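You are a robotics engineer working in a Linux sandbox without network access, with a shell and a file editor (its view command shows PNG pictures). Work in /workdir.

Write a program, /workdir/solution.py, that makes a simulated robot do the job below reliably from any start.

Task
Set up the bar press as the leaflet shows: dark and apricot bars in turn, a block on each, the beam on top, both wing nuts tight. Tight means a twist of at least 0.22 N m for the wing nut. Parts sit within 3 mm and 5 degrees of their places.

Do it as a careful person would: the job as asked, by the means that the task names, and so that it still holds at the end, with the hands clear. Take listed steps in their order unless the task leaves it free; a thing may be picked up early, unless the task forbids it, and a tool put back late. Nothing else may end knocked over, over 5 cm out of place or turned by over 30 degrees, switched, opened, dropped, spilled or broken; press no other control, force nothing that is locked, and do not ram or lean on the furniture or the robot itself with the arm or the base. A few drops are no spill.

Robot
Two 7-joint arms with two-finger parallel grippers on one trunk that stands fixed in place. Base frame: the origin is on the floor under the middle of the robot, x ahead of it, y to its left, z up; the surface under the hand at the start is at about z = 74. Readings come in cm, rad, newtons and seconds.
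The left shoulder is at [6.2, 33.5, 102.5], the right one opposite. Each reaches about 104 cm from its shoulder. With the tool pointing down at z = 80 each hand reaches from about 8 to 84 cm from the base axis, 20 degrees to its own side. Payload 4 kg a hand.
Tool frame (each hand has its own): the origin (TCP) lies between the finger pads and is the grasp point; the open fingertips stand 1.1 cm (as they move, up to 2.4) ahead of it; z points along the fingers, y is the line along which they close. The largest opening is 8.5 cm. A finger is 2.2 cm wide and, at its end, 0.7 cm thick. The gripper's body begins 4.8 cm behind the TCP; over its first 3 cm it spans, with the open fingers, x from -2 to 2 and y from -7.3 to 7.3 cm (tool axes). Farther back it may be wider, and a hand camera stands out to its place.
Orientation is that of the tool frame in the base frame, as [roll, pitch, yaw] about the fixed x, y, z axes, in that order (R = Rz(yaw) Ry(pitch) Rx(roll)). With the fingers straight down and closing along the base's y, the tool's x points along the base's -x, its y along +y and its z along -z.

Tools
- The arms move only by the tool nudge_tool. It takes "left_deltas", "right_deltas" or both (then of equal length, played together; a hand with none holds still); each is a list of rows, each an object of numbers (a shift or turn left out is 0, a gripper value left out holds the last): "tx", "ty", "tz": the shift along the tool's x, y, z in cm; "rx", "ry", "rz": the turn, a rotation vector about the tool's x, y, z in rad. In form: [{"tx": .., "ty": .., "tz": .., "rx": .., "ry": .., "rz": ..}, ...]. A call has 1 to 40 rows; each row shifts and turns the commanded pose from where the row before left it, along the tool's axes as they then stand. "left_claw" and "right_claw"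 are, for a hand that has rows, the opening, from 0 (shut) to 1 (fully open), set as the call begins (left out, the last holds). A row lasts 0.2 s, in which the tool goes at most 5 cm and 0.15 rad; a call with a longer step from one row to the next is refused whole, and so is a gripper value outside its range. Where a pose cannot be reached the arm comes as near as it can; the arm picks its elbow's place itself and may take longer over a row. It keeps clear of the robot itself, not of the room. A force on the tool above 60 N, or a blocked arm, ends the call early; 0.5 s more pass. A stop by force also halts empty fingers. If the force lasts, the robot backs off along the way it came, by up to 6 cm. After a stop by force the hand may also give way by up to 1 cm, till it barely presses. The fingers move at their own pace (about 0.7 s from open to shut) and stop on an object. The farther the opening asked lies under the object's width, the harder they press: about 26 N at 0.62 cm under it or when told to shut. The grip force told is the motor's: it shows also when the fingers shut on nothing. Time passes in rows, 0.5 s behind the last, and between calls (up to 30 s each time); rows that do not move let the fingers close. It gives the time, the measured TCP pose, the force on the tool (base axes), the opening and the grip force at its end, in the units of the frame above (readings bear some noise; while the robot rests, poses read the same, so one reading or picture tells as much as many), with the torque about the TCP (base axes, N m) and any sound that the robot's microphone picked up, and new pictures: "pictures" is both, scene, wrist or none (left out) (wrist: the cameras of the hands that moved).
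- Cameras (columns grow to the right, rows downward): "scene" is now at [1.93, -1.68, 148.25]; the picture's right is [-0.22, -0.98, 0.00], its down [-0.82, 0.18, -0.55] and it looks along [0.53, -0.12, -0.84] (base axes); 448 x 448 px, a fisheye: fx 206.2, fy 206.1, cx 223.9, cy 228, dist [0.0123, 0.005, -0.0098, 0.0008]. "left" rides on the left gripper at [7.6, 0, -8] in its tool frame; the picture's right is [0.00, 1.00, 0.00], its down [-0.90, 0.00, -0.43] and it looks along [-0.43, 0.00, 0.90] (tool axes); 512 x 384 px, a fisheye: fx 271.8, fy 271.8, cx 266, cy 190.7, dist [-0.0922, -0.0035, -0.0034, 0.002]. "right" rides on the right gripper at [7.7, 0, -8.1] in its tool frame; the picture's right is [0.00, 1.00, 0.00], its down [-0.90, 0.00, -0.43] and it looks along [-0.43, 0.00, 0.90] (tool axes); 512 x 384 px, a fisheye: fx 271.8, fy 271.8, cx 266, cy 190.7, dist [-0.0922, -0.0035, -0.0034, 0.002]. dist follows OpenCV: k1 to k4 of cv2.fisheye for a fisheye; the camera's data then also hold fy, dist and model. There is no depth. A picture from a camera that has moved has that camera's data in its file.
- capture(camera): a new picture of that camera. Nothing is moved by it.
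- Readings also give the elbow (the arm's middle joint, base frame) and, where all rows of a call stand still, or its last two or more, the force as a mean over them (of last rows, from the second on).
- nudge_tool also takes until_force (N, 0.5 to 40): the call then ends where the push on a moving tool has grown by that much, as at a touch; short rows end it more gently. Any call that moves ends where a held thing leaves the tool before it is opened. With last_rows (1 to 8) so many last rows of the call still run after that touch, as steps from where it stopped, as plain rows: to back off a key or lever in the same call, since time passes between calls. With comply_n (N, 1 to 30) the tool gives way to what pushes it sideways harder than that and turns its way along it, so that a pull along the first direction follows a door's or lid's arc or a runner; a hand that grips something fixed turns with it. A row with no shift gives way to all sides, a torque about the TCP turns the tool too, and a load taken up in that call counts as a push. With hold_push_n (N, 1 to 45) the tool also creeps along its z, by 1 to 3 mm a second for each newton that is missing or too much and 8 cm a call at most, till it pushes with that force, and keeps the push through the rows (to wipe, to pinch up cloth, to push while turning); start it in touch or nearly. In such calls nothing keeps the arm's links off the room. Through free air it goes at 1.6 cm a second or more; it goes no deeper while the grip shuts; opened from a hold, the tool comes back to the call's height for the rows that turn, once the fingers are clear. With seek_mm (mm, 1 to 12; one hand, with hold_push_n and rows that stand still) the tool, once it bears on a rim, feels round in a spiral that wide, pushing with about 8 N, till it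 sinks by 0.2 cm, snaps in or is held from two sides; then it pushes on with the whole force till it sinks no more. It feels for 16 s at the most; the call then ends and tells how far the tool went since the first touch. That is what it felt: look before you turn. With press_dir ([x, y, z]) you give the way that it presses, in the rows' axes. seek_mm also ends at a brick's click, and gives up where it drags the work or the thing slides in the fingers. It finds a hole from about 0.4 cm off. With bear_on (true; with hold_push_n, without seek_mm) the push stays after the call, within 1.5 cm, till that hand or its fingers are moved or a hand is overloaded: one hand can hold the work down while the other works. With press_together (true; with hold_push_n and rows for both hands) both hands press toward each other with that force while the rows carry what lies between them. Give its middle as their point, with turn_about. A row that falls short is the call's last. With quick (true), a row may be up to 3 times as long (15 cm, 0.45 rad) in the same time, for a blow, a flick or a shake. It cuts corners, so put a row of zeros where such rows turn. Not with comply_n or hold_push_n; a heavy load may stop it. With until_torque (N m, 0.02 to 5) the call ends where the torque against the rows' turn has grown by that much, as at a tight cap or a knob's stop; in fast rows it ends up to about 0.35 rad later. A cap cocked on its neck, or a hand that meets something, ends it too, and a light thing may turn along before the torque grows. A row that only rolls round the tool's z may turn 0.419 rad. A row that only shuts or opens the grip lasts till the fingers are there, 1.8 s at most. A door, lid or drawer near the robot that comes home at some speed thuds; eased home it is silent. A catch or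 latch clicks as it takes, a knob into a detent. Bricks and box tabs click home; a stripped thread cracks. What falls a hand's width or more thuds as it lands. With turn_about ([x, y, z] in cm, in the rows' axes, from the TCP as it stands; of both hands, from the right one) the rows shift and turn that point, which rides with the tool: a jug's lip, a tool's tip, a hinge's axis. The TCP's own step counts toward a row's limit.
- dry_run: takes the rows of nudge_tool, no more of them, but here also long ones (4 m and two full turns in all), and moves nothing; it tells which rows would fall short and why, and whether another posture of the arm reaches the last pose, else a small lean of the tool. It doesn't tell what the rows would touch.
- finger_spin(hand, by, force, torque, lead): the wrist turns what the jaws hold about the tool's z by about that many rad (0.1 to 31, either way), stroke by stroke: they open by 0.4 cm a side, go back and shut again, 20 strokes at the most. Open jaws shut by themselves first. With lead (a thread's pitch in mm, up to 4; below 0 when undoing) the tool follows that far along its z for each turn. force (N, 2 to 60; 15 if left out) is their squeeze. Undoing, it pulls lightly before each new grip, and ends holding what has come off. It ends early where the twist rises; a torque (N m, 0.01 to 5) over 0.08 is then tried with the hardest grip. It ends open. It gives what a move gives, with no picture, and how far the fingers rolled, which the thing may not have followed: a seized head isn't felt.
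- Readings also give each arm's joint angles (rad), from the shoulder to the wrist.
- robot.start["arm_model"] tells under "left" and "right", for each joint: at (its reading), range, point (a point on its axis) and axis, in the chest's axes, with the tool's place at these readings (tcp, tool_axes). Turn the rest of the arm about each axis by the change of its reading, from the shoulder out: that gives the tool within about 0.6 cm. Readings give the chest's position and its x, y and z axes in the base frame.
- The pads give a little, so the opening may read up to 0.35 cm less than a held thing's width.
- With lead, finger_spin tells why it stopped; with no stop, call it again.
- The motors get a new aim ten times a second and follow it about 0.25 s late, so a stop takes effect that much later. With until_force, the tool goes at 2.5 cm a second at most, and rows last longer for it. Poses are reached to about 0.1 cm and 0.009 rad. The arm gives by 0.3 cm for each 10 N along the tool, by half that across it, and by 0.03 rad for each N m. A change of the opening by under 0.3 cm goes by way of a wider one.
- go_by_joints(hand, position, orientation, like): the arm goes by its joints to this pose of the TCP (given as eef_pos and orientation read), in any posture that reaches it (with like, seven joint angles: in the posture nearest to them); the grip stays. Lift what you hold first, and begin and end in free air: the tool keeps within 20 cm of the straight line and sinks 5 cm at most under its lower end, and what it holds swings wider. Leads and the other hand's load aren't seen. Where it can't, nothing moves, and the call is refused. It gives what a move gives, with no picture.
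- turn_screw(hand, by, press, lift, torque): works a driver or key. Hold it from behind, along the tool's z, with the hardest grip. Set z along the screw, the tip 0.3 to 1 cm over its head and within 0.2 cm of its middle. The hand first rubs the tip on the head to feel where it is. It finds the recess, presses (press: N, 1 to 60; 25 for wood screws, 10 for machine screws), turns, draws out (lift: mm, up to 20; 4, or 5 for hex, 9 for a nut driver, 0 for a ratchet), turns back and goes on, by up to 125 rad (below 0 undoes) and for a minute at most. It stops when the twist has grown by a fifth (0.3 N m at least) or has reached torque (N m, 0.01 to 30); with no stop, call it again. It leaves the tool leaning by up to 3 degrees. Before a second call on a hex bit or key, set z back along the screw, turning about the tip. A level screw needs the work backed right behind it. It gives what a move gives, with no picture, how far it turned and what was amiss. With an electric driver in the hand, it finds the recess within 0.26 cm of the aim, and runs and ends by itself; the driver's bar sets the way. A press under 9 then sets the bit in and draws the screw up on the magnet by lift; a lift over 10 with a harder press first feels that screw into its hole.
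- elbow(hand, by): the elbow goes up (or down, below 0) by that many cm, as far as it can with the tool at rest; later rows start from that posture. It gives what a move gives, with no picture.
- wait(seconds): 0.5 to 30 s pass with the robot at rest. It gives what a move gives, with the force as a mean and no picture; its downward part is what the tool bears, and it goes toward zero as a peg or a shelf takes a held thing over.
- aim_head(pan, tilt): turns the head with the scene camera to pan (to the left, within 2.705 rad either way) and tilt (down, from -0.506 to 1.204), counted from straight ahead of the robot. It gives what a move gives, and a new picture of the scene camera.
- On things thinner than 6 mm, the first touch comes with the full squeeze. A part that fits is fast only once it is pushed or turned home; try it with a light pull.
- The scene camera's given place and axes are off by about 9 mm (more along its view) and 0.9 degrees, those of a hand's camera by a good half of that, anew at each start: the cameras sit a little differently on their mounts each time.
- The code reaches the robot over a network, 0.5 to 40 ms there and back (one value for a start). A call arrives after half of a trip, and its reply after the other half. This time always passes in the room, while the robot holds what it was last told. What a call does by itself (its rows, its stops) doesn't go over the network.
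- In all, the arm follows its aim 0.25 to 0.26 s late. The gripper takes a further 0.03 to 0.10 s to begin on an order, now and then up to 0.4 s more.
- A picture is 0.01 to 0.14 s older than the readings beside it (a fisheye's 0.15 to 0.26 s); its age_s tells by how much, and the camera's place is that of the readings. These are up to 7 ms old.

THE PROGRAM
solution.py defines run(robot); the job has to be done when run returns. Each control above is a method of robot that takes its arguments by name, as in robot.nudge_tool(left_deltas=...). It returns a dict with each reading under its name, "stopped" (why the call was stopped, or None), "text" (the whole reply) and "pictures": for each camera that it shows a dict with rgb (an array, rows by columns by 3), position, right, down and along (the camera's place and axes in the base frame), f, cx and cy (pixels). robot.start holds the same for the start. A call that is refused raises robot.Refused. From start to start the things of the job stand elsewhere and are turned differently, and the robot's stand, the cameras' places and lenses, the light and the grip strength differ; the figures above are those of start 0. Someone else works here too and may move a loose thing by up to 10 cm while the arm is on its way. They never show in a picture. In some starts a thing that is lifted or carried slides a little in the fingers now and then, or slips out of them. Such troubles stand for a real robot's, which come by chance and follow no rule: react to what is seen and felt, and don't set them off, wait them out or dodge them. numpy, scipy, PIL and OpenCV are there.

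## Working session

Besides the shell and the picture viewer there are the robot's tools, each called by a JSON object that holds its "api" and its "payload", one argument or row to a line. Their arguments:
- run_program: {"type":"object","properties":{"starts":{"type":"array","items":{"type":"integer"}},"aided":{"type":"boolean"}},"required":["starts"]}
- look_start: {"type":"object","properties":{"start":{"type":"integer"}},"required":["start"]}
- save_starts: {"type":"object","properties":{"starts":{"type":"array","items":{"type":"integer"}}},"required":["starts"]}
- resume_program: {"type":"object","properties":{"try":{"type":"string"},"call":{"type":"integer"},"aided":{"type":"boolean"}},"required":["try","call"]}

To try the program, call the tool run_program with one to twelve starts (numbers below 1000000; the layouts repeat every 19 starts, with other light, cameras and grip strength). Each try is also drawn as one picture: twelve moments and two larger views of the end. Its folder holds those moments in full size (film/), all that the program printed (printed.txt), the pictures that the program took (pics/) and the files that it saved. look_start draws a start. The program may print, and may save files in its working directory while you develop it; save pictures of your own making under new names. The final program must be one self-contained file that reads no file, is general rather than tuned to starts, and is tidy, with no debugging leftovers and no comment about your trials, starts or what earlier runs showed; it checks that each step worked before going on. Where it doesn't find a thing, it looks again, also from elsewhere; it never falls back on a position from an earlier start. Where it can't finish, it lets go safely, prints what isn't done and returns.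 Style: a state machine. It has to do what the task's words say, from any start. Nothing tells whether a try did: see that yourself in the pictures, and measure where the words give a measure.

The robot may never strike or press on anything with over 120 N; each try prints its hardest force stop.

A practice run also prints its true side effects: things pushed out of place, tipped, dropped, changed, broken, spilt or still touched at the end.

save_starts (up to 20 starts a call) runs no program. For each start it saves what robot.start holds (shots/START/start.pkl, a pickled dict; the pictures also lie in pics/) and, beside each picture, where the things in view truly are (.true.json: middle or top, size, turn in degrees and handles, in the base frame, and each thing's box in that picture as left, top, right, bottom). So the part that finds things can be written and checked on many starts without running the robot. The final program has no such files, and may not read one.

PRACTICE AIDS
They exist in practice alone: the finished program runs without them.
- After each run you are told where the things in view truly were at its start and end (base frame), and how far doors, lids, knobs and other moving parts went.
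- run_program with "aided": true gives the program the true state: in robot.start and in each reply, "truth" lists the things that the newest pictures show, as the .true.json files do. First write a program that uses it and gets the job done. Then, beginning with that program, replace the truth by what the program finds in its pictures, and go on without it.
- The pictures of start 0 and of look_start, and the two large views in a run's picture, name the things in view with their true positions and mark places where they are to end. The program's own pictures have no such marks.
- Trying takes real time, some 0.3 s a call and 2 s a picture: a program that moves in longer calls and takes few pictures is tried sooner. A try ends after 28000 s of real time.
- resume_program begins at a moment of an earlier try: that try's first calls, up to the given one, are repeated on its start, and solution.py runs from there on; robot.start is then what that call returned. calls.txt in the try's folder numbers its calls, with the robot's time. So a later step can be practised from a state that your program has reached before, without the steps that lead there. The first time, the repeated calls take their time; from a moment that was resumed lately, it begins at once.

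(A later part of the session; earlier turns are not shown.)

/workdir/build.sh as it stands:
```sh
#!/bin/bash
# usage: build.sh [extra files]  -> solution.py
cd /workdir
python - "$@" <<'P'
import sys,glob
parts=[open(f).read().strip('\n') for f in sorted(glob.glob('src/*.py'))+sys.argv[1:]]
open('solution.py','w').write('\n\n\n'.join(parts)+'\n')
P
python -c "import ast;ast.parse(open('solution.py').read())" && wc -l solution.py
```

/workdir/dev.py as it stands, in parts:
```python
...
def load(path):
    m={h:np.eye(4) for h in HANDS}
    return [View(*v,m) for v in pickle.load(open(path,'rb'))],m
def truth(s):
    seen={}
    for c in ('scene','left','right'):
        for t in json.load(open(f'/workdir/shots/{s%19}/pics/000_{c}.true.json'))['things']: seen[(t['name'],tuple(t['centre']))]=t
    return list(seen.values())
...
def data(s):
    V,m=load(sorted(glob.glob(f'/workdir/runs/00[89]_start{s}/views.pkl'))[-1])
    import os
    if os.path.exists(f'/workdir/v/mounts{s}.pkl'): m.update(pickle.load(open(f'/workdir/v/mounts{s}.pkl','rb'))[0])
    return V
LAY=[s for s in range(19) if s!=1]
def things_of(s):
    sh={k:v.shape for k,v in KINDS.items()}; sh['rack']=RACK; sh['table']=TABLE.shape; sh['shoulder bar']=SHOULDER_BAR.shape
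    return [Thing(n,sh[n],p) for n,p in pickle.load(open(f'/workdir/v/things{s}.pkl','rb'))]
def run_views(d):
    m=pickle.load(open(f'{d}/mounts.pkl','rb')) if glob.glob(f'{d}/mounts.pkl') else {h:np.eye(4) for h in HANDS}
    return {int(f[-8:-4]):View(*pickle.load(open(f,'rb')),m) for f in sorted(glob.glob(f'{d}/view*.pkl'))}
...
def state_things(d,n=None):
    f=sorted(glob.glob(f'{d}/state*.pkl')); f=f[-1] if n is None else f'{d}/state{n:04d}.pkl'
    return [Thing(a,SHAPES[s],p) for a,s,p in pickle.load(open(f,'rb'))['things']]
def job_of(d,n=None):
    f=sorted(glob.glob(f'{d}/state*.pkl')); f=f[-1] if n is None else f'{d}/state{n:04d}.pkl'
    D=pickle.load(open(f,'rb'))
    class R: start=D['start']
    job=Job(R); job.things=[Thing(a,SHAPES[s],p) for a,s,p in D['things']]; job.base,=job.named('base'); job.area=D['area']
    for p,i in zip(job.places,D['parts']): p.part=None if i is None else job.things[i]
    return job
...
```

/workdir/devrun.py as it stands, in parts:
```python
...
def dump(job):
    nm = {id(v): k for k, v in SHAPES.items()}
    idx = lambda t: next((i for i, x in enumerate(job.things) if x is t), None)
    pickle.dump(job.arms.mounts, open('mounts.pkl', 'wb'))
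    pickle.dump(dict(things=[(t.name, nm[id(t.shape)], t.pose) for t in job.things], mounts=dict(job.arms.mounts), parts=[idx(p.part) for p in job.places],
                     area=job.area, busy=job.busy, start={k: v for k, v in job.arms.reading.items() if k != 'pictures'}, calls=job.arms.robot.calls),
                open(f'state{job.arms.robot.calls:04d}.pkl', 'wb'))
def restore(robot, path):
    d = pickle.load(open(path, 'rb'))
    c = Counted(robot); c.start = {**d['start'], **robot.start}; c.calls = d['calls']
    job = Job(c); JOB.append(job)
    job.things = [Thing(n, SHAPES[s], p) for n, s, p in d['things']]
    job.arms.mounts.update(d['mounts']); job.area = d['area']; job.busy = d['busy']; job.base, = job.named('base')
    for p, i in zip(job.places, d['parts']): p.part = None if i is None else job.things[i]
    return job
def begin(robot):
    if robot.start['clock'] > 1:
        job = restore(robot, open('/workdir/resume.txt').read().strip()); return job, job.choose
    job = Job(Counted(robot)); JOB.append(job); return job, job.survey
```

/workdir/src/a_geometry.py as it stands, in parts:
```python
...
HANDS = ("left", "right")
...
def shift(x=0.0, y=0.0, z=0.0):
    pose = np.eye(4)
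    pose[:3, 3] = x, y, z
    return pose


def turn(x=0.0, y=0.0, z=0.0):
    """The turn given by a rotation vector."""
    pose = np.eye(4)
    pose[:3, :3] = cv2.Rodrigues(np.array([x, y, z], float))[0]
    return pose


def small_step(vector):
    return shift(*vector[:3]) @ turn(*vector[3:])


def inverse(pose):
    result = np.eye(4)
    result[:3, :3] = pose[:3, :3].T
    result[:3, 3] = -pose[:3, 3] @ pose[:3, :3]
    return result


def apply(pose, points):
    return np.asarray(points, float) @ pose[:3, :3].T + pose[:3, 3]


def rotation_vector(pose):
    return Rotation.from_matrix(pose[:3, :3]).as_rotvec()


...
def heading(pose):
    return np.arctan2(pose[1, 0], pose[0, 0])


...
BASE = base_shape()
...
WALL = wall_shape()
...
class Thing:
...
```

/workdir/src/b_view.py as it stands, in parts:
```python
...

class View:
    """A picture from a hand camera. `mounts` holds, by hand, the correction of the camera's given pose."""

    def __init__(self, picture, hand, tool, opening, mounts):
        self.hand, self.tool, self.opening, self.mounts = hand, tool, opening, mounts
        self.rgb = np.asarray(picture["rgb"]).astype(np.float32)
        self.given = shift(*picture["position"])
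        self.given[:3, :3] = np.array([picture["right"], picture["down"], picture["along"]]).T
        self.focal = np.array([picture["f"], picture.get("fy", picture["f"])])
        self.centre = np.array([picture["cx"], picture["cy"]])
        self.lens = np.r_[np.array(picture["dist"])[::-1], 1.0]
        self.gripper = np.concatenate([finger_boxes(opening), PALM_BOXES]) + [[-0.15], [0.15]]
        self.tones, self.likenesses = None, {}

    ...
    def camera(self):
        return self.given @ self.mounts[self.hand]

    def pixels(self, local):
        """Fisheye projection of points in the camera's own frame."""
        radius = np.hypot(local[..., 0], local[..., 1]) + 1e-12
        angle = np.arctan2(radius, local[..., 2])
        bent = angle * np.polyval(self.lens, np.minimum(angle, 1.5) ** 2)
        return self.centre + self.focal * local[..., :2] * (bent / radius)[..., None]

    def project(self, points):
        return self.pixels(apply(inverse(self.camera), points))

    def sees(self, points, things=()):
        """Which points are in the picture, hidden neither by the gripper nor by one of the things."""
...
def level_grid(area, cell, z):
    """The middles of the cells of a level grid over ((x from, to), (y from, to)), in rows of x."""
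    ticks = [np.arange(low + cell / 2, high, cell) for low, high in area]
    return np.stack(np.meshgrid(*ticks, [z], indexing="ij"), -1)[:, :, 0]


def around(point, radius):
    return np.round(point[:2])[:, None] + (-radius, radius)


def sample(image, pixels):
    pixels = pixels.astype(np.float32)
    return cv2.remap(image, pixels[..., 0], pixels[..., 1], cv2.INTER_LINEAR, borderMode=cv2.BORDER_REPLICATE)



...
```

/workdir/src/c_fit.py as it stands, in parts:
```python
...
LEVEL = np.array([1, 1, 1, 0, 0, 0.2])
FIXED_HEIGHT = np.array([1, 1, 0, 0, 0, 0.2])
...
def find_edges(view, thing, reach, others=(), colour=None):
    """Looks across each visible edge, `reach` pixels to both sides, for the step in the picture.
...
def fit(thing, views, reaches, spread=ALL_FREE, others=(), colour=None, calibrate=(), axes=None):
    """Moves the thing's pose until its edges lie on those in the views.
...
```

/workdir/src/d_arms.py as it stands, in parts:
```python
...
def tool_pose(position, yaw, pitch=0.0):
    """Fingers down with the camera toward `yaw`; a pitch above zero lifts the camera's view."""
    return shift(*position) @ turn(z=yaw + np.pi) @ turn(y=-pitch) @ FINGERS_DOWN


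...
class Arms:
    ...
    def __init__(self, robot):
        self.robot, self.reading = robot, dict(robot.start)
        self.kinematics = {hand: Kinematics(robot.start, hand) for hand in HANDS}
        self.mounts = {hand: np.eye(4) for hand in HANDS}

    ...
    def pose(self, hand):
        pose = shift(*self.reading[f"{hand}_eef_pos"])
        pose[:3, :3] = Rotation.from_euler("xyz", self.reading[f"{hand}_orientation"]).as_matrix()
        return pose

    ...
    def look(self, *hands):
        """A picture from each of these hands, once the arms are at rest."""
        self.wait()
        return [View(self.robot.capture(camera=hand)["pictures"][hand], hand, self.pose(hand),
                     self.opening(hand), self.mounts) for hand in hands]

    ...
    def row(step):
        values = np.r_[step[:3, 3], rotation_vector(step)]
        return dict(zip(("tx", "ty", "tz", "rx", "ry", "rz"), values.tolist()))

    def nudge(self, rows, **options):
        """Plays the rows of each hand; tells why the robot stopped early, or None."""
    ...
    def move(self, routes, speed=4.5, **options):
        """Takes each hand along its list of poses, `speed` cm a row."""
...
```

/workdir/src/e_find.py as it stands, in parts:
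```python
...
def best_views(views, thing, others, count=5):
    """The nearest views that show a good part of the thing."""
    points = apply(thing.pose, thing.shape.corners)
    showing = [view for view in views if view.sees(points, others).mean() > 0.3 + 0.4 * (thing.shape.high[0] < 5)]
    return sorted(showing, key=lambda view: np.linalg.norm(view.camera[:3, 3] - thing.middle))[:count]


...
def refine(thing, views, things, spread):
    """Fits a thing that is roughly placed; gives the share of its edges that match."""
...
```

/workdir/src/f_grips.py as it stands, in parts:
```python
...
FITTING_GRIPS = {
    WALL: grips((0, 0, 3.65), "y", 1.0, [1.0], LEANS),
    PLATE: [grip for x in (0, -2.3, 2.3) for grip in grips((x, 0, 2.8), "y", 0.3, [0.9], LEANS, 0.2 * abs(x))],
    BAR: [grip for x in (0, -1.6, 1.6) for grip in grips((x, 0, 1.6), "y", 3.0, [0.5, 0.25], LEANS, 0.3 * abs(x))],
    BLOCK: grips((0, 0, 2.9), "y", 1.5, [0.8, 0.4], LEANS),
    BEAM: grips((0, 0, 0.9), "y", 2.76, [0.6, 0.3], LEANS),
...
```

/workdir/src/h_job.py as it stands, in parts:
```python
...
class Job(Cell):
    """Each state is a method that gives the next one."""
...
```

View /workdir/v/a.png

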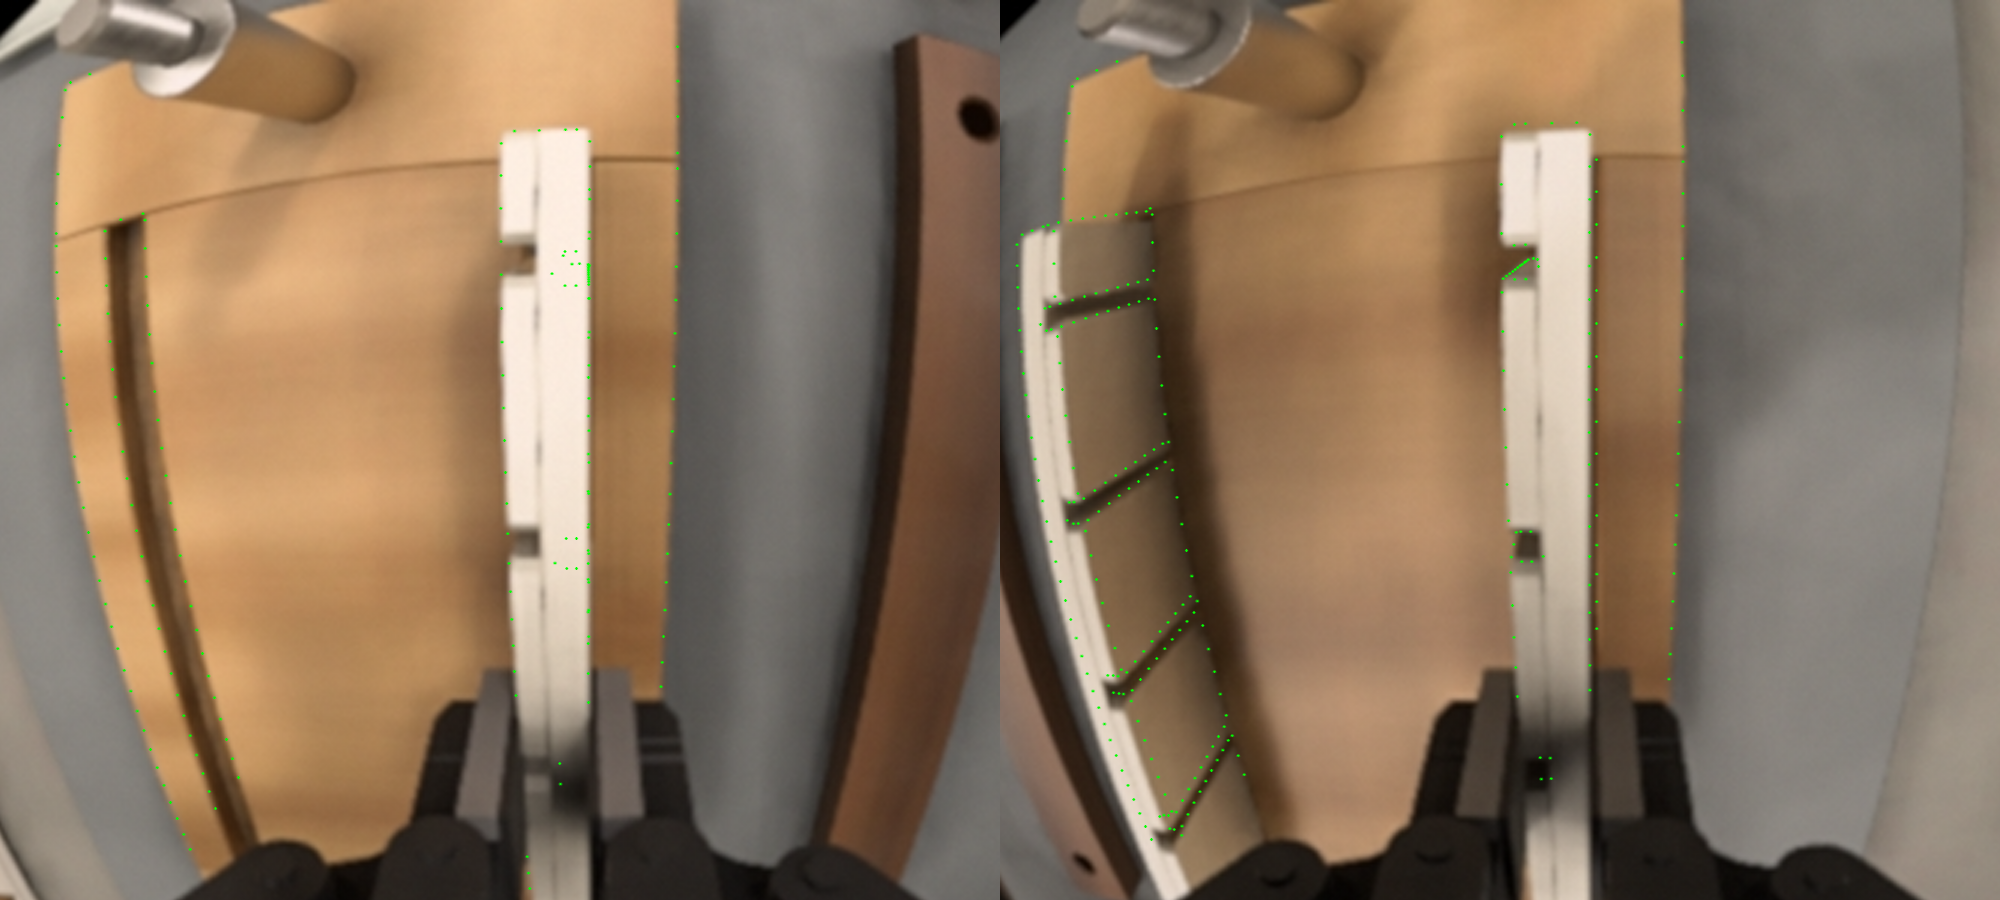

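```bash
cd /workdir && cat > t4.py <<'E'
exec(open('/workdir/dev.py').read())
for d in ('runs/012_start3','runs/019_start3','runs/020_start3'):
    V=run_views(d); ref={}
    for k,v in V.items():
        M=inverse(v.tool)@v.given; r=ref.setdefault(v.hand,M); 
        print(d,k,v.hand,M[:3,3]*10,(rotation_vector(M@inverse(r))*1000).round(1))
print(pickle.load(open('runs/020_start3/view0077.pkl','rb'))[0].keys())
print({k:v for k,v in pickle.load(open('runs/020_start3/view0077.pkl','rb'))[0].items() if k!='rgb'})
E
python t4.py
```

```text
runs/012_start3 4 left [ 76.18   0.63 -81.53] [ 0.  0. -0.]
runs/012_start3 5 right [ 76.19  -0.28 -81.53] [0. 0. 0.]
runs/012_start3 8 left [ 76.09   0.32 -81.34] [-0.9  0.5  0.3]
runs/012_start3 9 right [ 75.94   0.05 -81.79] [0.1 1.  1. ]
runs/012_start3 12 left [ 76.25   0.41 -81.39] [ 0.8 -0.1 -0.1]
runs/012_start3 13 right [ 76.02  -0.53 -81.68] [0.7 0.5 0.5]
runs/012_start3 16 left [ 75.78   0.3  -81.42] [-0.8  0.6 -0.7]
runs/012_start3 17 right [ 76.15  -0.19 -81.86] [-0.9  0.9  0.3]
runs/012_start3 21 right [ 77.47  -0.02 -81.97] [-0.6  2.4 -0.1]
runs/012_start3 24 right [ 76.28  -0.84 -81.38] [ 0.2 -0.8 -0.4]
runs/012_start3 27 right [ 76.35   0.77 -81.41] [-1.2  0.8  0.5]
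runs/012_start3 31 left [ 76.13  -0.73 -81.22] [-1.3  1.8 -1.8]
runs/012_start3 34 left [ 76.7    0.82 -81.14] [-1.9  0.1 -1.5]
runs/012_start3 37 left [ 77.78   0.38 -81.46] [-0.3  1.6 -0.3]
runs/012_start3 40 left [ 75.8    0.59 -81.35] [ 1.3  1.9 -1.2]
runs/012_start3 43 left [ 75.99   0.28 -81.25] [ 0.9  2.  -1.3]
runs/019_start3 40 left [ 76.74  -0.24 -81.26] [-0. -0. -0.]
runs/019_start3 43 left [ 76.7   -0.76 -81.2 ] [-1.2  0.9 -0.5]
runs/019_start3 46 left [ 76.7   -1.09 -81.3 ] [-1.4  0.8 -1.6]
runs/019_start3 53 left [ 77.03   0.84 -81.16] [-1.1  0.  -0.7]
runs/019_start3 64 left [ 76.53  -1.03 -81.4 ] [-0.2 -0.4 -1.1]
runs/019_start3 67 left [ 76.68  -0.76 -81.3 ] [-1.5  0.4 -1.1]
runs/019_start3 70 left [ 77.01   0.83 -81.18] [-1.6 -0.2 -1.6]
runs/019_start3 77 left [ 76.44  -0.7  -81.25] [-0.9  1.5 -0.2]
runs/020_start3 64 left [ 76.6   -0.62 -81.3 ] [-0.  0.  0.]
runs/020_start3 67 left [ 76.8  -0.6 -81.3] [-0.1  0.1 -0.6]
runs/020_start3 70 left [ 76.8   -0.55 -81.4 ] [-0.1 -0.2 -0.9]
runs/020_start3 77 left [ 76.57  -0.72 -81.36] [-1.2  0.5 -1.5]
dict_keys(['position', 'right', 'down', 'along', 'f', 'cx', 'cy', 'fy', 'dist', 'model', 'age_s', 'rgb'])
{'position': array([56.1 , 13.5 , 92.03]), 'right': array([ 1., -0., -0.]), 'down': array([-0.  , -0.91,  0.42]), 'along': array([-0.  , -0.42, -0.91]), 'f': 271.8, 'cx': 266.0, 'cy': 190.7, 'fy': 271.8, 'dist': array([-0.09, -0.  , -0.  ,  0.  ]), 'model': 'fisheye', 'age_s': 0.219}
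```

```bash
cd /workdir && cat > ex7.py <<'E'
def run(robot):
    job, state = begin(robot)
    A=job.arms; h='left'
    A.move({h:[tool_pose(job.base.pose[:3,3]+(-3,0,16),0.3)]})
    v=A.look(h)[0]; P0=A.pose(h); C=P0; out=[(C,v.tool,v.given,A.robot.calls)]
    steps=[shift(x=0.04)]*5+[shift(y=0.04)]*5+[turn(z=0.003)]*4+[turn(y=0.003)]*3+[shift(z=0.3)]*2+[shift(z=-0.3)@turn(z=-0.02)]*2
    for s in steps:
        A.nudge({h:[A.row(s)]}); C=C@s
        v=A.look(h)[0]; out.append((C,v.tool,v.given,A.robot.calls))
    pickle.dump(out,open('steps.pkl','wb')); dump(job)
E
./build.sh devrun.py ex7.py; echo /workdir/v/state3.pkl > resume.txt
```

```text
1255 solution.py
```

{"api": "resume_program", "payload": {
  "try": "012_start3",
  "call": 37,
  "aided": true
}}

```text
start 3: the program ran to its end; ended at 119 s after 66 calls; force stops 0; side effects: none; picture: runs/021_start3/film.png
truly, at the start (base frame, cm): press base middle [51.8, 6.0, 80.7], turned -90.0 degrees; side wall middle [56.4, 31.0, 78.1], turned -90.0 degrees; side wall middle [61.2, 31.0, 78.1], turned -90.0 degrees; cross plate middle [36.0, 28.5, 77.6], turned -90.0 degrees; cross plate middle [39.4, 28.5, 77.6], turned -90.0 degrees; cross plate middle [42.8, 28.5, 77.6], turned -90.0 degrees; cross plate middle [46.2, 28.5, 77.6], turned -90.0 degrees; cross plate middle [49.6, 28.5, 77.6], turned -90.0 degrees; dark bar middle [57.1, -22.5, 76.8], turned 145.0 degrees; press block middle [37.5, -13.0, 77.2], turned 155.0 degrees; apricot bar middle [69.1, -28.2, 75.5], turned 36.0 degrees; press block middle [30.5, -24.0, 77.2], turned -165.0 degrees; dark bar middle [41.3, -39.1, 75.7], turned -131.0 degrees; press block middle [45.9, -13.7, 77.2], turned 15.0 degrees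; apricot bar middle [50.7, -39.5, 75.0], turned -56.0 degrees; press block middle [39.5, -30.4, 77.2], turned 116.0 degrees
truly, at the end (base frame, cm): press base middle [51.8, 6.0, 80.7], turned -90.0 degrees; side wall middle [56.4, 31.0, 78.1], turned -90.0 degrees; side wall middle [61.2, 31.0, 78.1], turned -90.0 degrees; cross plate middle [36.0, 28.5, 77.6], turned -90.0 degrees; cross plate middle [39.4, 28.5, 77.6], turned -90.0 degrees; cross plate middle [42.8, 28.5, 77.6], turned -90.0 degrees; cross plate middle [46.2, 28.5, 77.6], turned -90.0 degrees; cross plate middle [49.6, 28.5, 77.6], turned -90.0 degrees; dark bar middle [57.1, -22.5, 76.8], turned 145.0 degrees; press block middle [37.5, -13.0, 77.2], turned 155.0 degrees; apricot bar middle [69.1, -28.2, 75.5], turned 36.0 degrees; press block middle [30.5, -24.0, 77.2], turned -165.0 degrees; dark bar middle [41.3, -39.1, 75.7], turned -131.0 degrees; press block middle [45.9, -13.7, 77.2], turned 15.0 degrees; apricot bar middle [50.7, -39.5, 75.0], turned -56.0 degrees; press block middle [39.5, -30.4, 77.2], turned 116.0 degrees
```

```bash
cd /workdir && cat > t4.py <<'E'
exec(open('/workdir/dev.py').read())
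d='runs/021_start3'; V=run_views(d); T=state_things(d); B=[t for t in T if t.name=='base'][0]; B0=B.pose.copy()
out=pickle.load(open(d+'/steps.pkl','rb'))
def f(M): return f"{(M[:3,3]*10).round(1)} {(rotation_vector(M)*1000).round(0)}".ljust(38)
np.set_printoptions(formatter={'float':lambda x:f'{x:5.1f}'})
v0=V[out[0][3]]; X=inverse(v0.tool)@v0.camera
# precise relative motion by dense image alignment on the plane of the mat/base
import scipy.optimize as so
G=apply(B0,level_grid(((-12,12),(-6.3,6.3)),0.08,0).reshape(-1,3)); G=G[v0.sees(G,[B])]
G2=level_grid(around(B0[:3,3],24),0.16,75.5).reshape(-1,3); G2=G2[v0.sees(G2,[t for t in T if t.name not in('mat','table')])]
G=np.concatenate([G,G2]); N=len(G)//100*100; G=G[:N].reshape(-1,100,3)
blur=lambda v: cv2.GaussianBlur(v.rgb.mean(2),(0,0),1.0)
I0=sample(blur(v0),v0.project(G))
print('cmd'.ljust(38),'tcp reading'.ljust(38),'from camera given'.ljust(38),'from picture')
for C,Tl,Gv,k in out:
    v=V[k]; I=blur(v); cam0=v.camera
    def res(x): return (sample(I,v.pixels(apply(inverse(cam0@small_step(x)),G)))-I0).ravel()
    x=np.zeros(6)
    for it in range(5):
        r=res(x); E=np.diag([.03]*3+[.002]*3); J=np.array([(res(x+e)-res(x-e))/2 for e in E]).T; w=1/(1+(r/4)**2)
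        x=x-E@np.linalg.solve(J.T*w@J,J.T*w@r)
    P0=inverse(out[0][0])
    print(f(P0@C),f(P0@Tl),f(P0@cam0@inverse(X)),f(P0@cam0@small_step(x)@inverse(X)))
E
python t4.py
```

```text
cmd                                    tcp reading                            from camera given                      from picture
[  0.0   0.0   0.0] [  0.0   0.0   0.0] [  0.0   0.0   0.0] [  0.0   0.0   0.0] [  0.0   0.0  -0.0] [ -0.0  -0.0  -0.0] [  0.0   0.0  -0.0] [ -0.0  -0.0  -0.0]
[  0.4   0.0   0.0] [  0.0   0.0   0.0] [  0.0   0.0   0.0] [  0.0   0.0   0.0] [  0.0  -0.0  -0.0] [  0.0   0.0   0.0] [  0.1  -0.2  -0.0] [ -1.0  -0.0  -0.0]
[  0.8  -0.0   0.0] [  0.0   0.0   0.0] [  0.9   0.5  -0.0] [  0.0   0.0   0.0] [  0.9   0.4  -0.1] [  0.0  -0.0  -0.0] [  0.8   0.6  -0.1] [  1.0   1.0  -0.0]
[  1.2   0.0   0.0] [  0.0   0.0   0.0] [  0.9   0.5  -0.0] [  0.0   0.0   0.0] [  0.9   0.5  -0.1] [  0.0  -0.0  -0.0] [  0.3   3.3   0.1] [ 14.0   4.0   1.0]
[  1.6   0.0  -0.0] [  0.0   0.0   0.0] [  0.9   0.5  -0.0] [  0.0   0.0   0.0] [  0.9   0.5  -0.1] [  0.0  -0.0  -0.0] [  0.6   1.8  -0.1] [  7.0   2.0   0.0]
[  2.0   0.0  -0.0] [  0.0   0.0   0.0] [  2.2  -0.1   0.2] [  0.0   0.0   0.0] [  2.1  -0.1   0.0] [ -0.0   0.0   0.0] [  2.2   0.3   0.0] [  1.0   0.0  -0.0]
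[  2.0   0.4  -0.0] [  0.0   0.0   0.0] [  1.8   1.0   1.1] [  0.0   0.0   0.0] [  1.9   0.8   0.9] [ -0.0  -0.0  -0.0] [  1.7   0.7   0.9] [ -1.0   0.0  -0.0]
[  2.0   0.8  -0.0] [  0.0   0.0   0.0] [  1.9   0.8   0.1] [  0.0   0.0   0.0] [  1.5   1.1   0.1] [  0.0  -0.0   0.0] [  1.6   1.6  -0.1] [  3.0   1.0   0.0]
[  2.0   1.2  -0.0] [  0.0   0.0   0.0] [  1.9   0.8   0.1] [  0.0   0.0   0.0] [  1.5   1.1   0.1] [ -0.0  -0.0   0.0] [  0.8   4.3   0.7] [ 15.0   4.0   1.0]
[  2.0   1.6  -0.0] [  0.0   0.0   0.0] [  2.3   2.1  -0.1] [  0.0   0.0   0.0] [  2.2   2.1  -0.3] [ -0.0  -0.0   0.0] [  2.1   1.4  -0.1] [ -4.0   0.0  -1.0]
[  2.0   2.0  -0.0] [  0.0   0.0   0.0] [  2.3   2.1  -0.0] [  0.0   0.0   0.0] [  2.2   2.1  -0.3] [ -0.0  -0.0   0.0] [  1.3   5.6  -0.3] [ 18.0   7.0   2.0]
[  2.0   2.0  -0.0] [ -0.0  -0.0   3.0] [  2.3   2.2  -0.0] [  0.0   0.0   0.0] [  2.2   2.1  -0.3] [ -0.0  -0.0   0.0] [  1.9   3.5  -0.2] [  6.0   2.0   0.0]
[  2.0   2.0  -0.0] [ -0.0  -0.0   6.0] [  2.3   2.2  -0.1] [  0.0  -0.0   9.0] [  2.2   2.3  -0.1] [ -0.0   0.0   9.0] [  2.3   2.2  -0.1] [ -1.0  -0.0   8.0]
[  2.0   2.0  -0.0] [ -0.0  -0.0   9.0] [  2.3   2.1  -0.1] [  0.0  -0.0   9.0] [  2.2   2.3  -0.1] [ -0.0   0.0   9.0] [  1.7   5.1  -0.2] [ 14.0   4.0  10.0]
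[  2.0   2.0  -0.0] [ -0.0   0.0  12.0] [  2.3   2.2  -0.0] [  0.0  -0.0   9.0] [  2.2   2.3  -0.1] [ -0.0   0.0   9.0] [  2.0   3.7  -0.2] [  7.0   2.0   9.0]
[  2.0   2.0  -0.0] [ -0.0   3.0  12.0] [  2.3   2.1  -0.0] [  0.0  -0.0   9.0] [  2.2   2.3  -0.1] [ -0.0   0.0   9.0] [  2.4  -0.6  -0.4] [-13.0  -2.0   8.0]
[  2.0   2.0  -0.0] [ -0.0   6.0  12.0] [  2.3   2.1  -0.0] [  0.0  -0.0   9.0] [  2.2   2.3  -0.1] [ -0.0  -0.0   9.0] [  2.3   2.0  -0.0] [ -1.0  -0.0   8.0]
[  2.0   2.0  -0.0] [ -0.0   9.0  12.0] [  2.0   2.3  -0.1] [ -4.0   9.0  18.0] [  2.0   2.4  -0.1] [ -4.0   8.0  17.0] [  2.1   1.7  -0.1] [ -6.0   8.0  17.0]
[  2.0   2.0   3.0] [ -0.0   9.0  12.0] [  2.1   2.2   2.9] [ -4.0   9.0  18.0] [  2.0   2.1   3.1] [ -4.0   8.0  18.0] [  1.8   3.2   2.8] [  1.0  10.0  18.0]
[  2.1   2.0   6.0] [ -0.0   9.0  12.0] [  2.0   2.3   6.0] [ -4.0   9.0  17.0] [  2.0   2.1   5.9] [ -4.0   8.0  18.0] [  1.9   2.8   5.9] [ -1.0   9.0  18.0]
[  2.0   2.0   3.0] [ -0.0   9.0  -8.0] [  2.2   2.4   2.9] [  0.0  11.0  -5.0] [  2.0   2.3   2.9] [  1.0  10.0  -6.0] [  1.8   3.5   2.7] [  6.0  12.0  -6.0]
[  2.0   2.0  -0.0] [ -0.0   9.0 -28.0] [  2.1   2.4  -0.0] [  0.0  11.0 -23.0] [  2.0   2.3  -0.0] [  1.0  10.0 -23.0] [  1.9   3.3  -0.0] [  6.0  12.0 -23.0]
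```

```bash
cd /workdir && cat > t4.py <<'E'
exec(open('/workdir/dev.py').read())
def test(V,tag):
  for h in HANDS:
    vs=[v for v in V if v.hand==h]
    A=np.concatenate([np.c_[v.tool[:3,:3],np.eye(3)[:,:2]] for v in vs]); b=np.concatenate([v.given[:3,3]-v.tool[:3,3] for v in vs])
    x=np.linalg.lstsq(A,b,rcond=None)[0]; r=(b-A@x).reshape(-1,3)
    x0=np.linalg.lstsq(A[:,:3],b,rcond=None)[0]; r0=(b-A[:,:3]@x0).reshape(-1,3)
    print(tag,h,len(vs),x*10,'res',r.std(0)*10,'before',r0.std(0)*10)
V=[v for d in ('012','019','020') for v in run_views(f'runs/{d}_start3').values()]
test(V,3)
for s in (0,5,8,9,14): test(data(s),s)
for v in V:
    if v.hand=='left': print(v.tool[:3,3], np.degrees(heading(v.tool)).round(), (v.given[:3,3]-apply(v.tool,(7.63,0,-8.13)))*10)
E
python t4.py
```

```text
3 left 21 [ 76.89   0.1  -81.28  -0.82  -0.28] res [0.2  0.15 0.08] before [0.27 0.35 0.08]
3 right 7 [ 76.81   0.05 -81.57  -0.78   0.28] res [0.12 0.17 0.16] before [0.29 0.34 0.15]
0 left 7 [ 75.92  -0.11 -79.69   0.4   -0.87] res [0.13 0.16 0.15] before [0.34 0.37 0.16]
0 right 7 [ 76.95  -0.11 -81.6   -0.32  -0.92] res [0.11 0.09 0.14] before [0.32 0.38 0.14]
5 left 7 [ 76.88  -0.07 -81.21   0.9   -0.19] res [0.12 0.11 0.15] before [0.35 0.3  0.18]
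5 right 7 [ 76.82  -0.04 -81.51   0.64  -0.79] res [0.1  0.21 0.19] before [0.27 0.47 0.2 ]
8 left 7 [ 76.87  -0.01 -81.24   0.63   0.42] res [0.09 0.12 0.19] before [0.29 0.28 0.14]
8 right 7 [ 76.96   0.15 -81.58   0.59   0.06] res [0.16 0.1  0.15] before [0.29 0.15 0.19]
9 left 7 [ 76.87  -0.02 -81.28  -0.12  -0.55] res [0.1  0.15 0.13] before [0.18 0.27 0.13]
9 right 7 [ 76.85  -0.13 -81.57  -0.3   -0.57] res [0.17 0.12 0.2 ] before [0.32 0.18 0.2 ]
14 left 7 [ 76.91  -0.   -81.23   0.4   -0.81] res [0.13 0.05 0.17] before [0.29 0.35 0.18]
14 right 7 [ 76.83  -0.07 -81.55   0.05  -1.02] res [0.14 0.11 0.14] before [0.37 0.38 0.14]
[ 33.26  35.99 102.1 ] 0.0 [-0.15 -0.63  0.2 ]
[ 61.13  35.88 102.07] 0.0 [-0.22 -0.32  0.01]
[ 61.08  10.08 102.06] -0.0 [-0.07 -0.41  0.08]
[ 33.29  10.04 102.06] -0.0 [-0.54 -0.3   0.03]
[52.55 10.92 95.17] 80.0 [-0.75 -0.05 -0.04]
[49.49  8.32 95.11] -30.0 [-0.04 -0.92 -0.12]
[49.6   5.22 95.15] -138.0 [-1.36 -0.7  -0.12]
[59.17 39.13 90.31] -2.0 [-0.52 -0.57  0.05]
[58.74 23.12 90.34] -2.0 [-0.32 -0.27 -0.05]
[53.05 28.86 90.28] 90.0 [-0.24  0.44 -0.05]
[69.15 28.92 90.32] 90.0 [-0.76  0.4  -0.1 ]
[61.13 31.   84.57] 90.0 [-1.09  0.4   0.  ]
[47.22  5.99 83.76] -90.0 [-0.84 -0.74 -0.15]
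[48.15 28.84 90.34] 90.0 [-1.03  0.23  0.1 ]
[64.29 28.91 90.27] 90.0 [-0.76  0.38  0.01]
[56.24 32.78 84.56] -90.0 [-0.83 -0.72 -0.12]
[56.17  6.22 83.88] 90.0 [-0.7   0.14 -0.05]
[48.39 30.78 97.58] 90.0 [-0.62  0.3   0.  ]
[64.27 30.83 97.53] 90.0 [-0.6  0.5  0. ]
[56.27 30.97 84.57] 90.0 [-0.55  0.5   0.1 ]
[56.13  5.9  83.84] 90.0 [-0.72  0.27  0.07]
```

```bash
cd /workdir && cat > t4.py <<'E'
exec(open('/workdir/dev.py').read())
for s in (0,3,5,8,9,14,2,6,11,17):
    out=[]
    for mode in (0,1):
        V=data(s)
        if mode:
            for h in HANDS:
                vs=[v for v in V if v.hand==h]; M=inverse(vs[0].tool)@vs[0].given
                for v in vs: v.given=v.tool@M
        B=[t for t in things_of(s) if t.name=='base'][0]
        views=best_views(V,B,[],12)
        fit(B,views,(6,4,3,2,2),calibrate=HANDS); m=fit(B,views,(2,),calibrate=HANDS)
        e=np.concatenate([((v.project(apply(B.pose,p[f]))-px[f])*n[f]).sum(1) for v in views for p,px,n,f in [find_edges(v,B,2)]])
        T=[t for t in things_of(s) if t.name in('plate','wall')]; err=[]
        for t in T:
            refine(t,V,T,LEVEL)
            err.append(min((t.middle-x['centre'] for x in truth(s)),key=np.linalg.norm))
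        tr=[t for t in truth(s) if t['name']=='press base'][0]['centre']
        out+=[round(m,3),round(np.median(np.abs(e)),3),(B.pose[:3,3]-(tr[0],tr[1],77.75))*10,np.median(err,0)*10,'|']
    print(s,*out)
E
OMP_NUM_THREADS=1 python t4.py
```

```text
0 0.951 0.184 [-0.23 -1.92 -0.52] [ -0.54  -2.7  -13.52] | 0.954 0.179 [-0.35 -0.48 -0.51] [ -1.01  -1.6  -13.48] |
3 0.925 0.185 [-1.01  0.17  0.65] [-1.05  0.37  1.12] | 0.933 0.196 [-0.18  0.2   0.13] [0.   0.2  0.46] |
5 0.924 0.225 [ 1.14 -0.33 -0.02] [ 0.71 -0.72 -0.4 ] | 0.939 0.172 [ 0.52  0.14 -0.18] [-0.02  0.06 -0.1 ] |
8 0.94 0.182 [ 0.32  0.13 -0.77] [  2.9    2.14 -13.09] | 0.946 0.193 [-0.06 -0.02  0.33] [  2.71   1.78 -11.52] |
9 0.95 0.175 [-0.13 -0.38  0.7 ] [-0.17 -0.45  1.31] | 0.952 0.171 [-0.19  0.15  0.54] [-0.17 -0.23  1.  ] |
14 0.941 0.192 [ 0.13 -0.97 -0.29] [ 0.27 -1.16  1.04] | 0.95 0.201 [-0.03  0.14  0.05] [-0.13 -0.16  0.64] |
2 0.947 0.179 [0.49 0.58 0.33] [  0.45  -3.83 -11.73] | 0.943 0.18 [-0.13  0.01  0.62] [ -0.05  -3.47 -11.98] |
6 0.953 0.205 [-0.36 -0.85  1.03] [-0.63 -1.01  1.04] | 0.948 0.186 [0.25 0.1  0.12] [ 0.07 -0.16  0.11] |
11 0.96 0.18 [-0.81 -0.44  1.2 ] [-0.92 -0.98  1.45] | 0.969 0.178 [0.27 0.25 0.37] [0.12 0.06 1.19] |
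17 0.948 0.179 [ 0.71 -0.43 -0.21] [ 0.58 -0.13 -0.35] | 0.941 0.174 [-0.32 -0.22  0.3 ] [-0.3   0.07  0.28] |
```

```bash
cd /workdir
python - <<'E'
s=open('src/b_view.py').read()
s=s.replace('''`mounts` holds, by hand, the correction of the camera's given pose."""''','''`mounts` holds, by hand, the camera's pose in the tool frame."""''')
s=s.replace("""        self.given = shift(*picture["position"])
        self.given[:3, :3] = np.array([picture["right"], picture["down"], picture["along"]]).T
""","")
s=s.replace("return self.given @ self.mounts[self.hand]","return self.tool @ self.mounts[self.hand]")
s=s.replace("""class View:""",'''def camera_pose(picture):
    pose = shift(*picture["position"])
    pose[:3, :3] = Rotation.from_matrix(np.array([picture["right"], picture["down"], picture["along"]]).T).as_matrix()
    return pose


class View:''')
open('src/b_view.py','w').write(s)
s=open('src/d_arms.py').read()
s=s.replace("self.mounts = {hand: np.eye(4) for hand in HANDS}","""self.mounts = {hand: inverse(self.pose(hand)) @ camera_pose(robot.start["pictures"][hand]) for hand in HANDS}""")
open('src/d_arms.py','w').write(s)
s=open('dev.py').read()
s=s.replace("""    m={h:np.eye(4) for h in HANDS}
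    return [View(*v,m) for v in pickle.load(open(path,'rb'))],m""","""    L=pickle.load(open(path,'rb')); m={v[1]:inverse(v[2])@camera_pose(v[0]) for v in L[::-1]}
    return [View(*v,m) for v in L],m""")
s=s.replace("""    class R: start=D['start']""","""    class R: start={**D['start'],'pictures':pickle.load(open('/workdir/shots/0/start.pkl','rb'))['pictures']}""")
s=s.replace("""    job=Job(R); job.things""","""    job=Job(R); job.arms.mounts.update(D['mounts']); job.things""")
open('dev.py','w').write(s)
s=open('devrun.py').read()
s=s.replace("c.start = {**d['start'], **robot.start}","c.start = {**d['start'], **robot.start, 'pictures': pickle.load(open('/workdir/shots/0/start.pkl', 'rb'))['pictures']}")
open('devrun.py','w').write(s)
E
cat > t5.py <<'E'
exec(open('/workdir/dev.py').read())
import os
for s in LAY:
    os.remove(f'v/mounts{s}.pkl'); V=data(s); B=[t for t in things_of(s) if t.name=='base'][0]
    views=best_views(V,B,[],12)
    fit(B,views,(20,14,10,6),colour=golden,calibrate=HANDS); m=fit(B,views,(4,3,2,2),calibrate=HANDS)
    tr=[t for t in truth(s) if t['name']=='press base'][0]
    print(s,round(m,2),(B.pose[:3,3]-(*tr['centre'][:2],77.75))*10)
    pickle.dump((dict(V[0].mounts),B.pose),open(f'v/mounts{s}.pkl','wb'))
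E
OMP_NUM_THREADS=1 python t5.py
cat > t4.py <<'E'
exec(open('/workdir/dev.py').read())
L=[pickle.load(open(f,'rb')) for f in sorted(glob.glob('runs/012_start3/view*.pkl'))][:14]
m={v[1]:inverse(v[2])@camera_pose(v[0]) for v in L[::-1]}; V=[View(*v,m) for v in L]
B=[t for t in state_things('runs/012_start3') if t.name=='base'][0]; views=best_views(V,B,[],12)
fit(B,views,(20,14,10,6),colour=golden,calibrate=HANDS); print(fit(B,views,(4,3,2,2),calibrate=HANDS),B.pose[:3,3])
D=pickle.load(open('v/state3.pkl','rb')); D['mounts']=dict(m); D['things']=[(n,s,B.pose if n=='base' else shift(.09,0,0)@p) for n,s,p in D['things']]; pickle.dump(D,open('v/state3.pkl','wb'))
for d,k,n in (('runs/019_start3',53,37),('runs/020_start3',77,61)):
    v=View(*pickle.load(open(f'{d}/view{k:04d}.pkl','rb')),m); T=state_things(d,n)
    for g in FITTING_GRIPS[WALL]:
        if abs(g.pose[2,2])>.9999:
            H=Thing('wall',WALL,v.tool@inverse(g.pose)); p0=H.pose
            mm=fit(H,[v],(6,3,2),np.array([0.05, 0.03, 0.02, 0, 0.005, 0.004]),axes=v.tool); E=inverse(v.tool)@H.pose@inverse(p0)@v.tool; print(mm,E[:3,3]*10,rotation_vector(E)*1000)
    b=Thing('base',BASE,B.pose.copy()); mm=fit(b,[v],(6,3,2),FIXED_HEIGHT,[H]+[t for t in T if t.name=='wall']); E=inverse(B.pose)@b.pose; print('base',mm,E[:3,3]*10,heading(E)*1000)
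E
python t4.py
```

```text
0 0.96 [-0.36 -0.48 -0.51]
2 0.94 [-0.12  0.01  0.66]
3 0.93 [-0.18  0.21  0.08]
4 0.94 [-0.14  0.07  0.68]
5 0.94 [ 0.52  0.14 -0.21]
6 0.95 [0.25 0.1  0.05]
7 0.94 [-0.66 -0.61  0.96]
8 0.95 [-0.05 -0.02  0.28]
9 0.95 [-0.19  0.15  0.46]
10 0.95 [ 0.38  0.25 -0.29]
11 0.97 [0.27 0.25 0.3 ]
12 0.95 [-0.81 -0.01 -0.72]
13 0.94 [-0.21  0.13  1.12]
14 0.95 [-0.03  0.14  0.  ]
15 0.95 [-0.05  0.13  0.81]
16 0.94 [-0.21 -0.05  0.6 ]
17 0.94 [-0.31 -0.22  0.23]
18 0.95 [-0.18  0.07  1.44]
0.9494097807757167 [51.79  6.02 77.88]
0.7283950617283951 [0.79 0.29 0.06] [-0.    0.5   3.11]
0.7763157894736842 [ 0.12  0.29 -0.01] [-0.    0.39  3.67]
base 0.9590163934426229 [-0.05  0.26  0.  ] 0.18198332834832126
0.7777777777777778 [0.71 0.33 0.01] [-0.    2.01  3.74]
0.7236842105263158 [ 0.02  0.35 -0.  ] [0.   0.25 3.91]
base 0.8840579710144928 [-0.71  0.1   0.  ] -2.91528304590989
```

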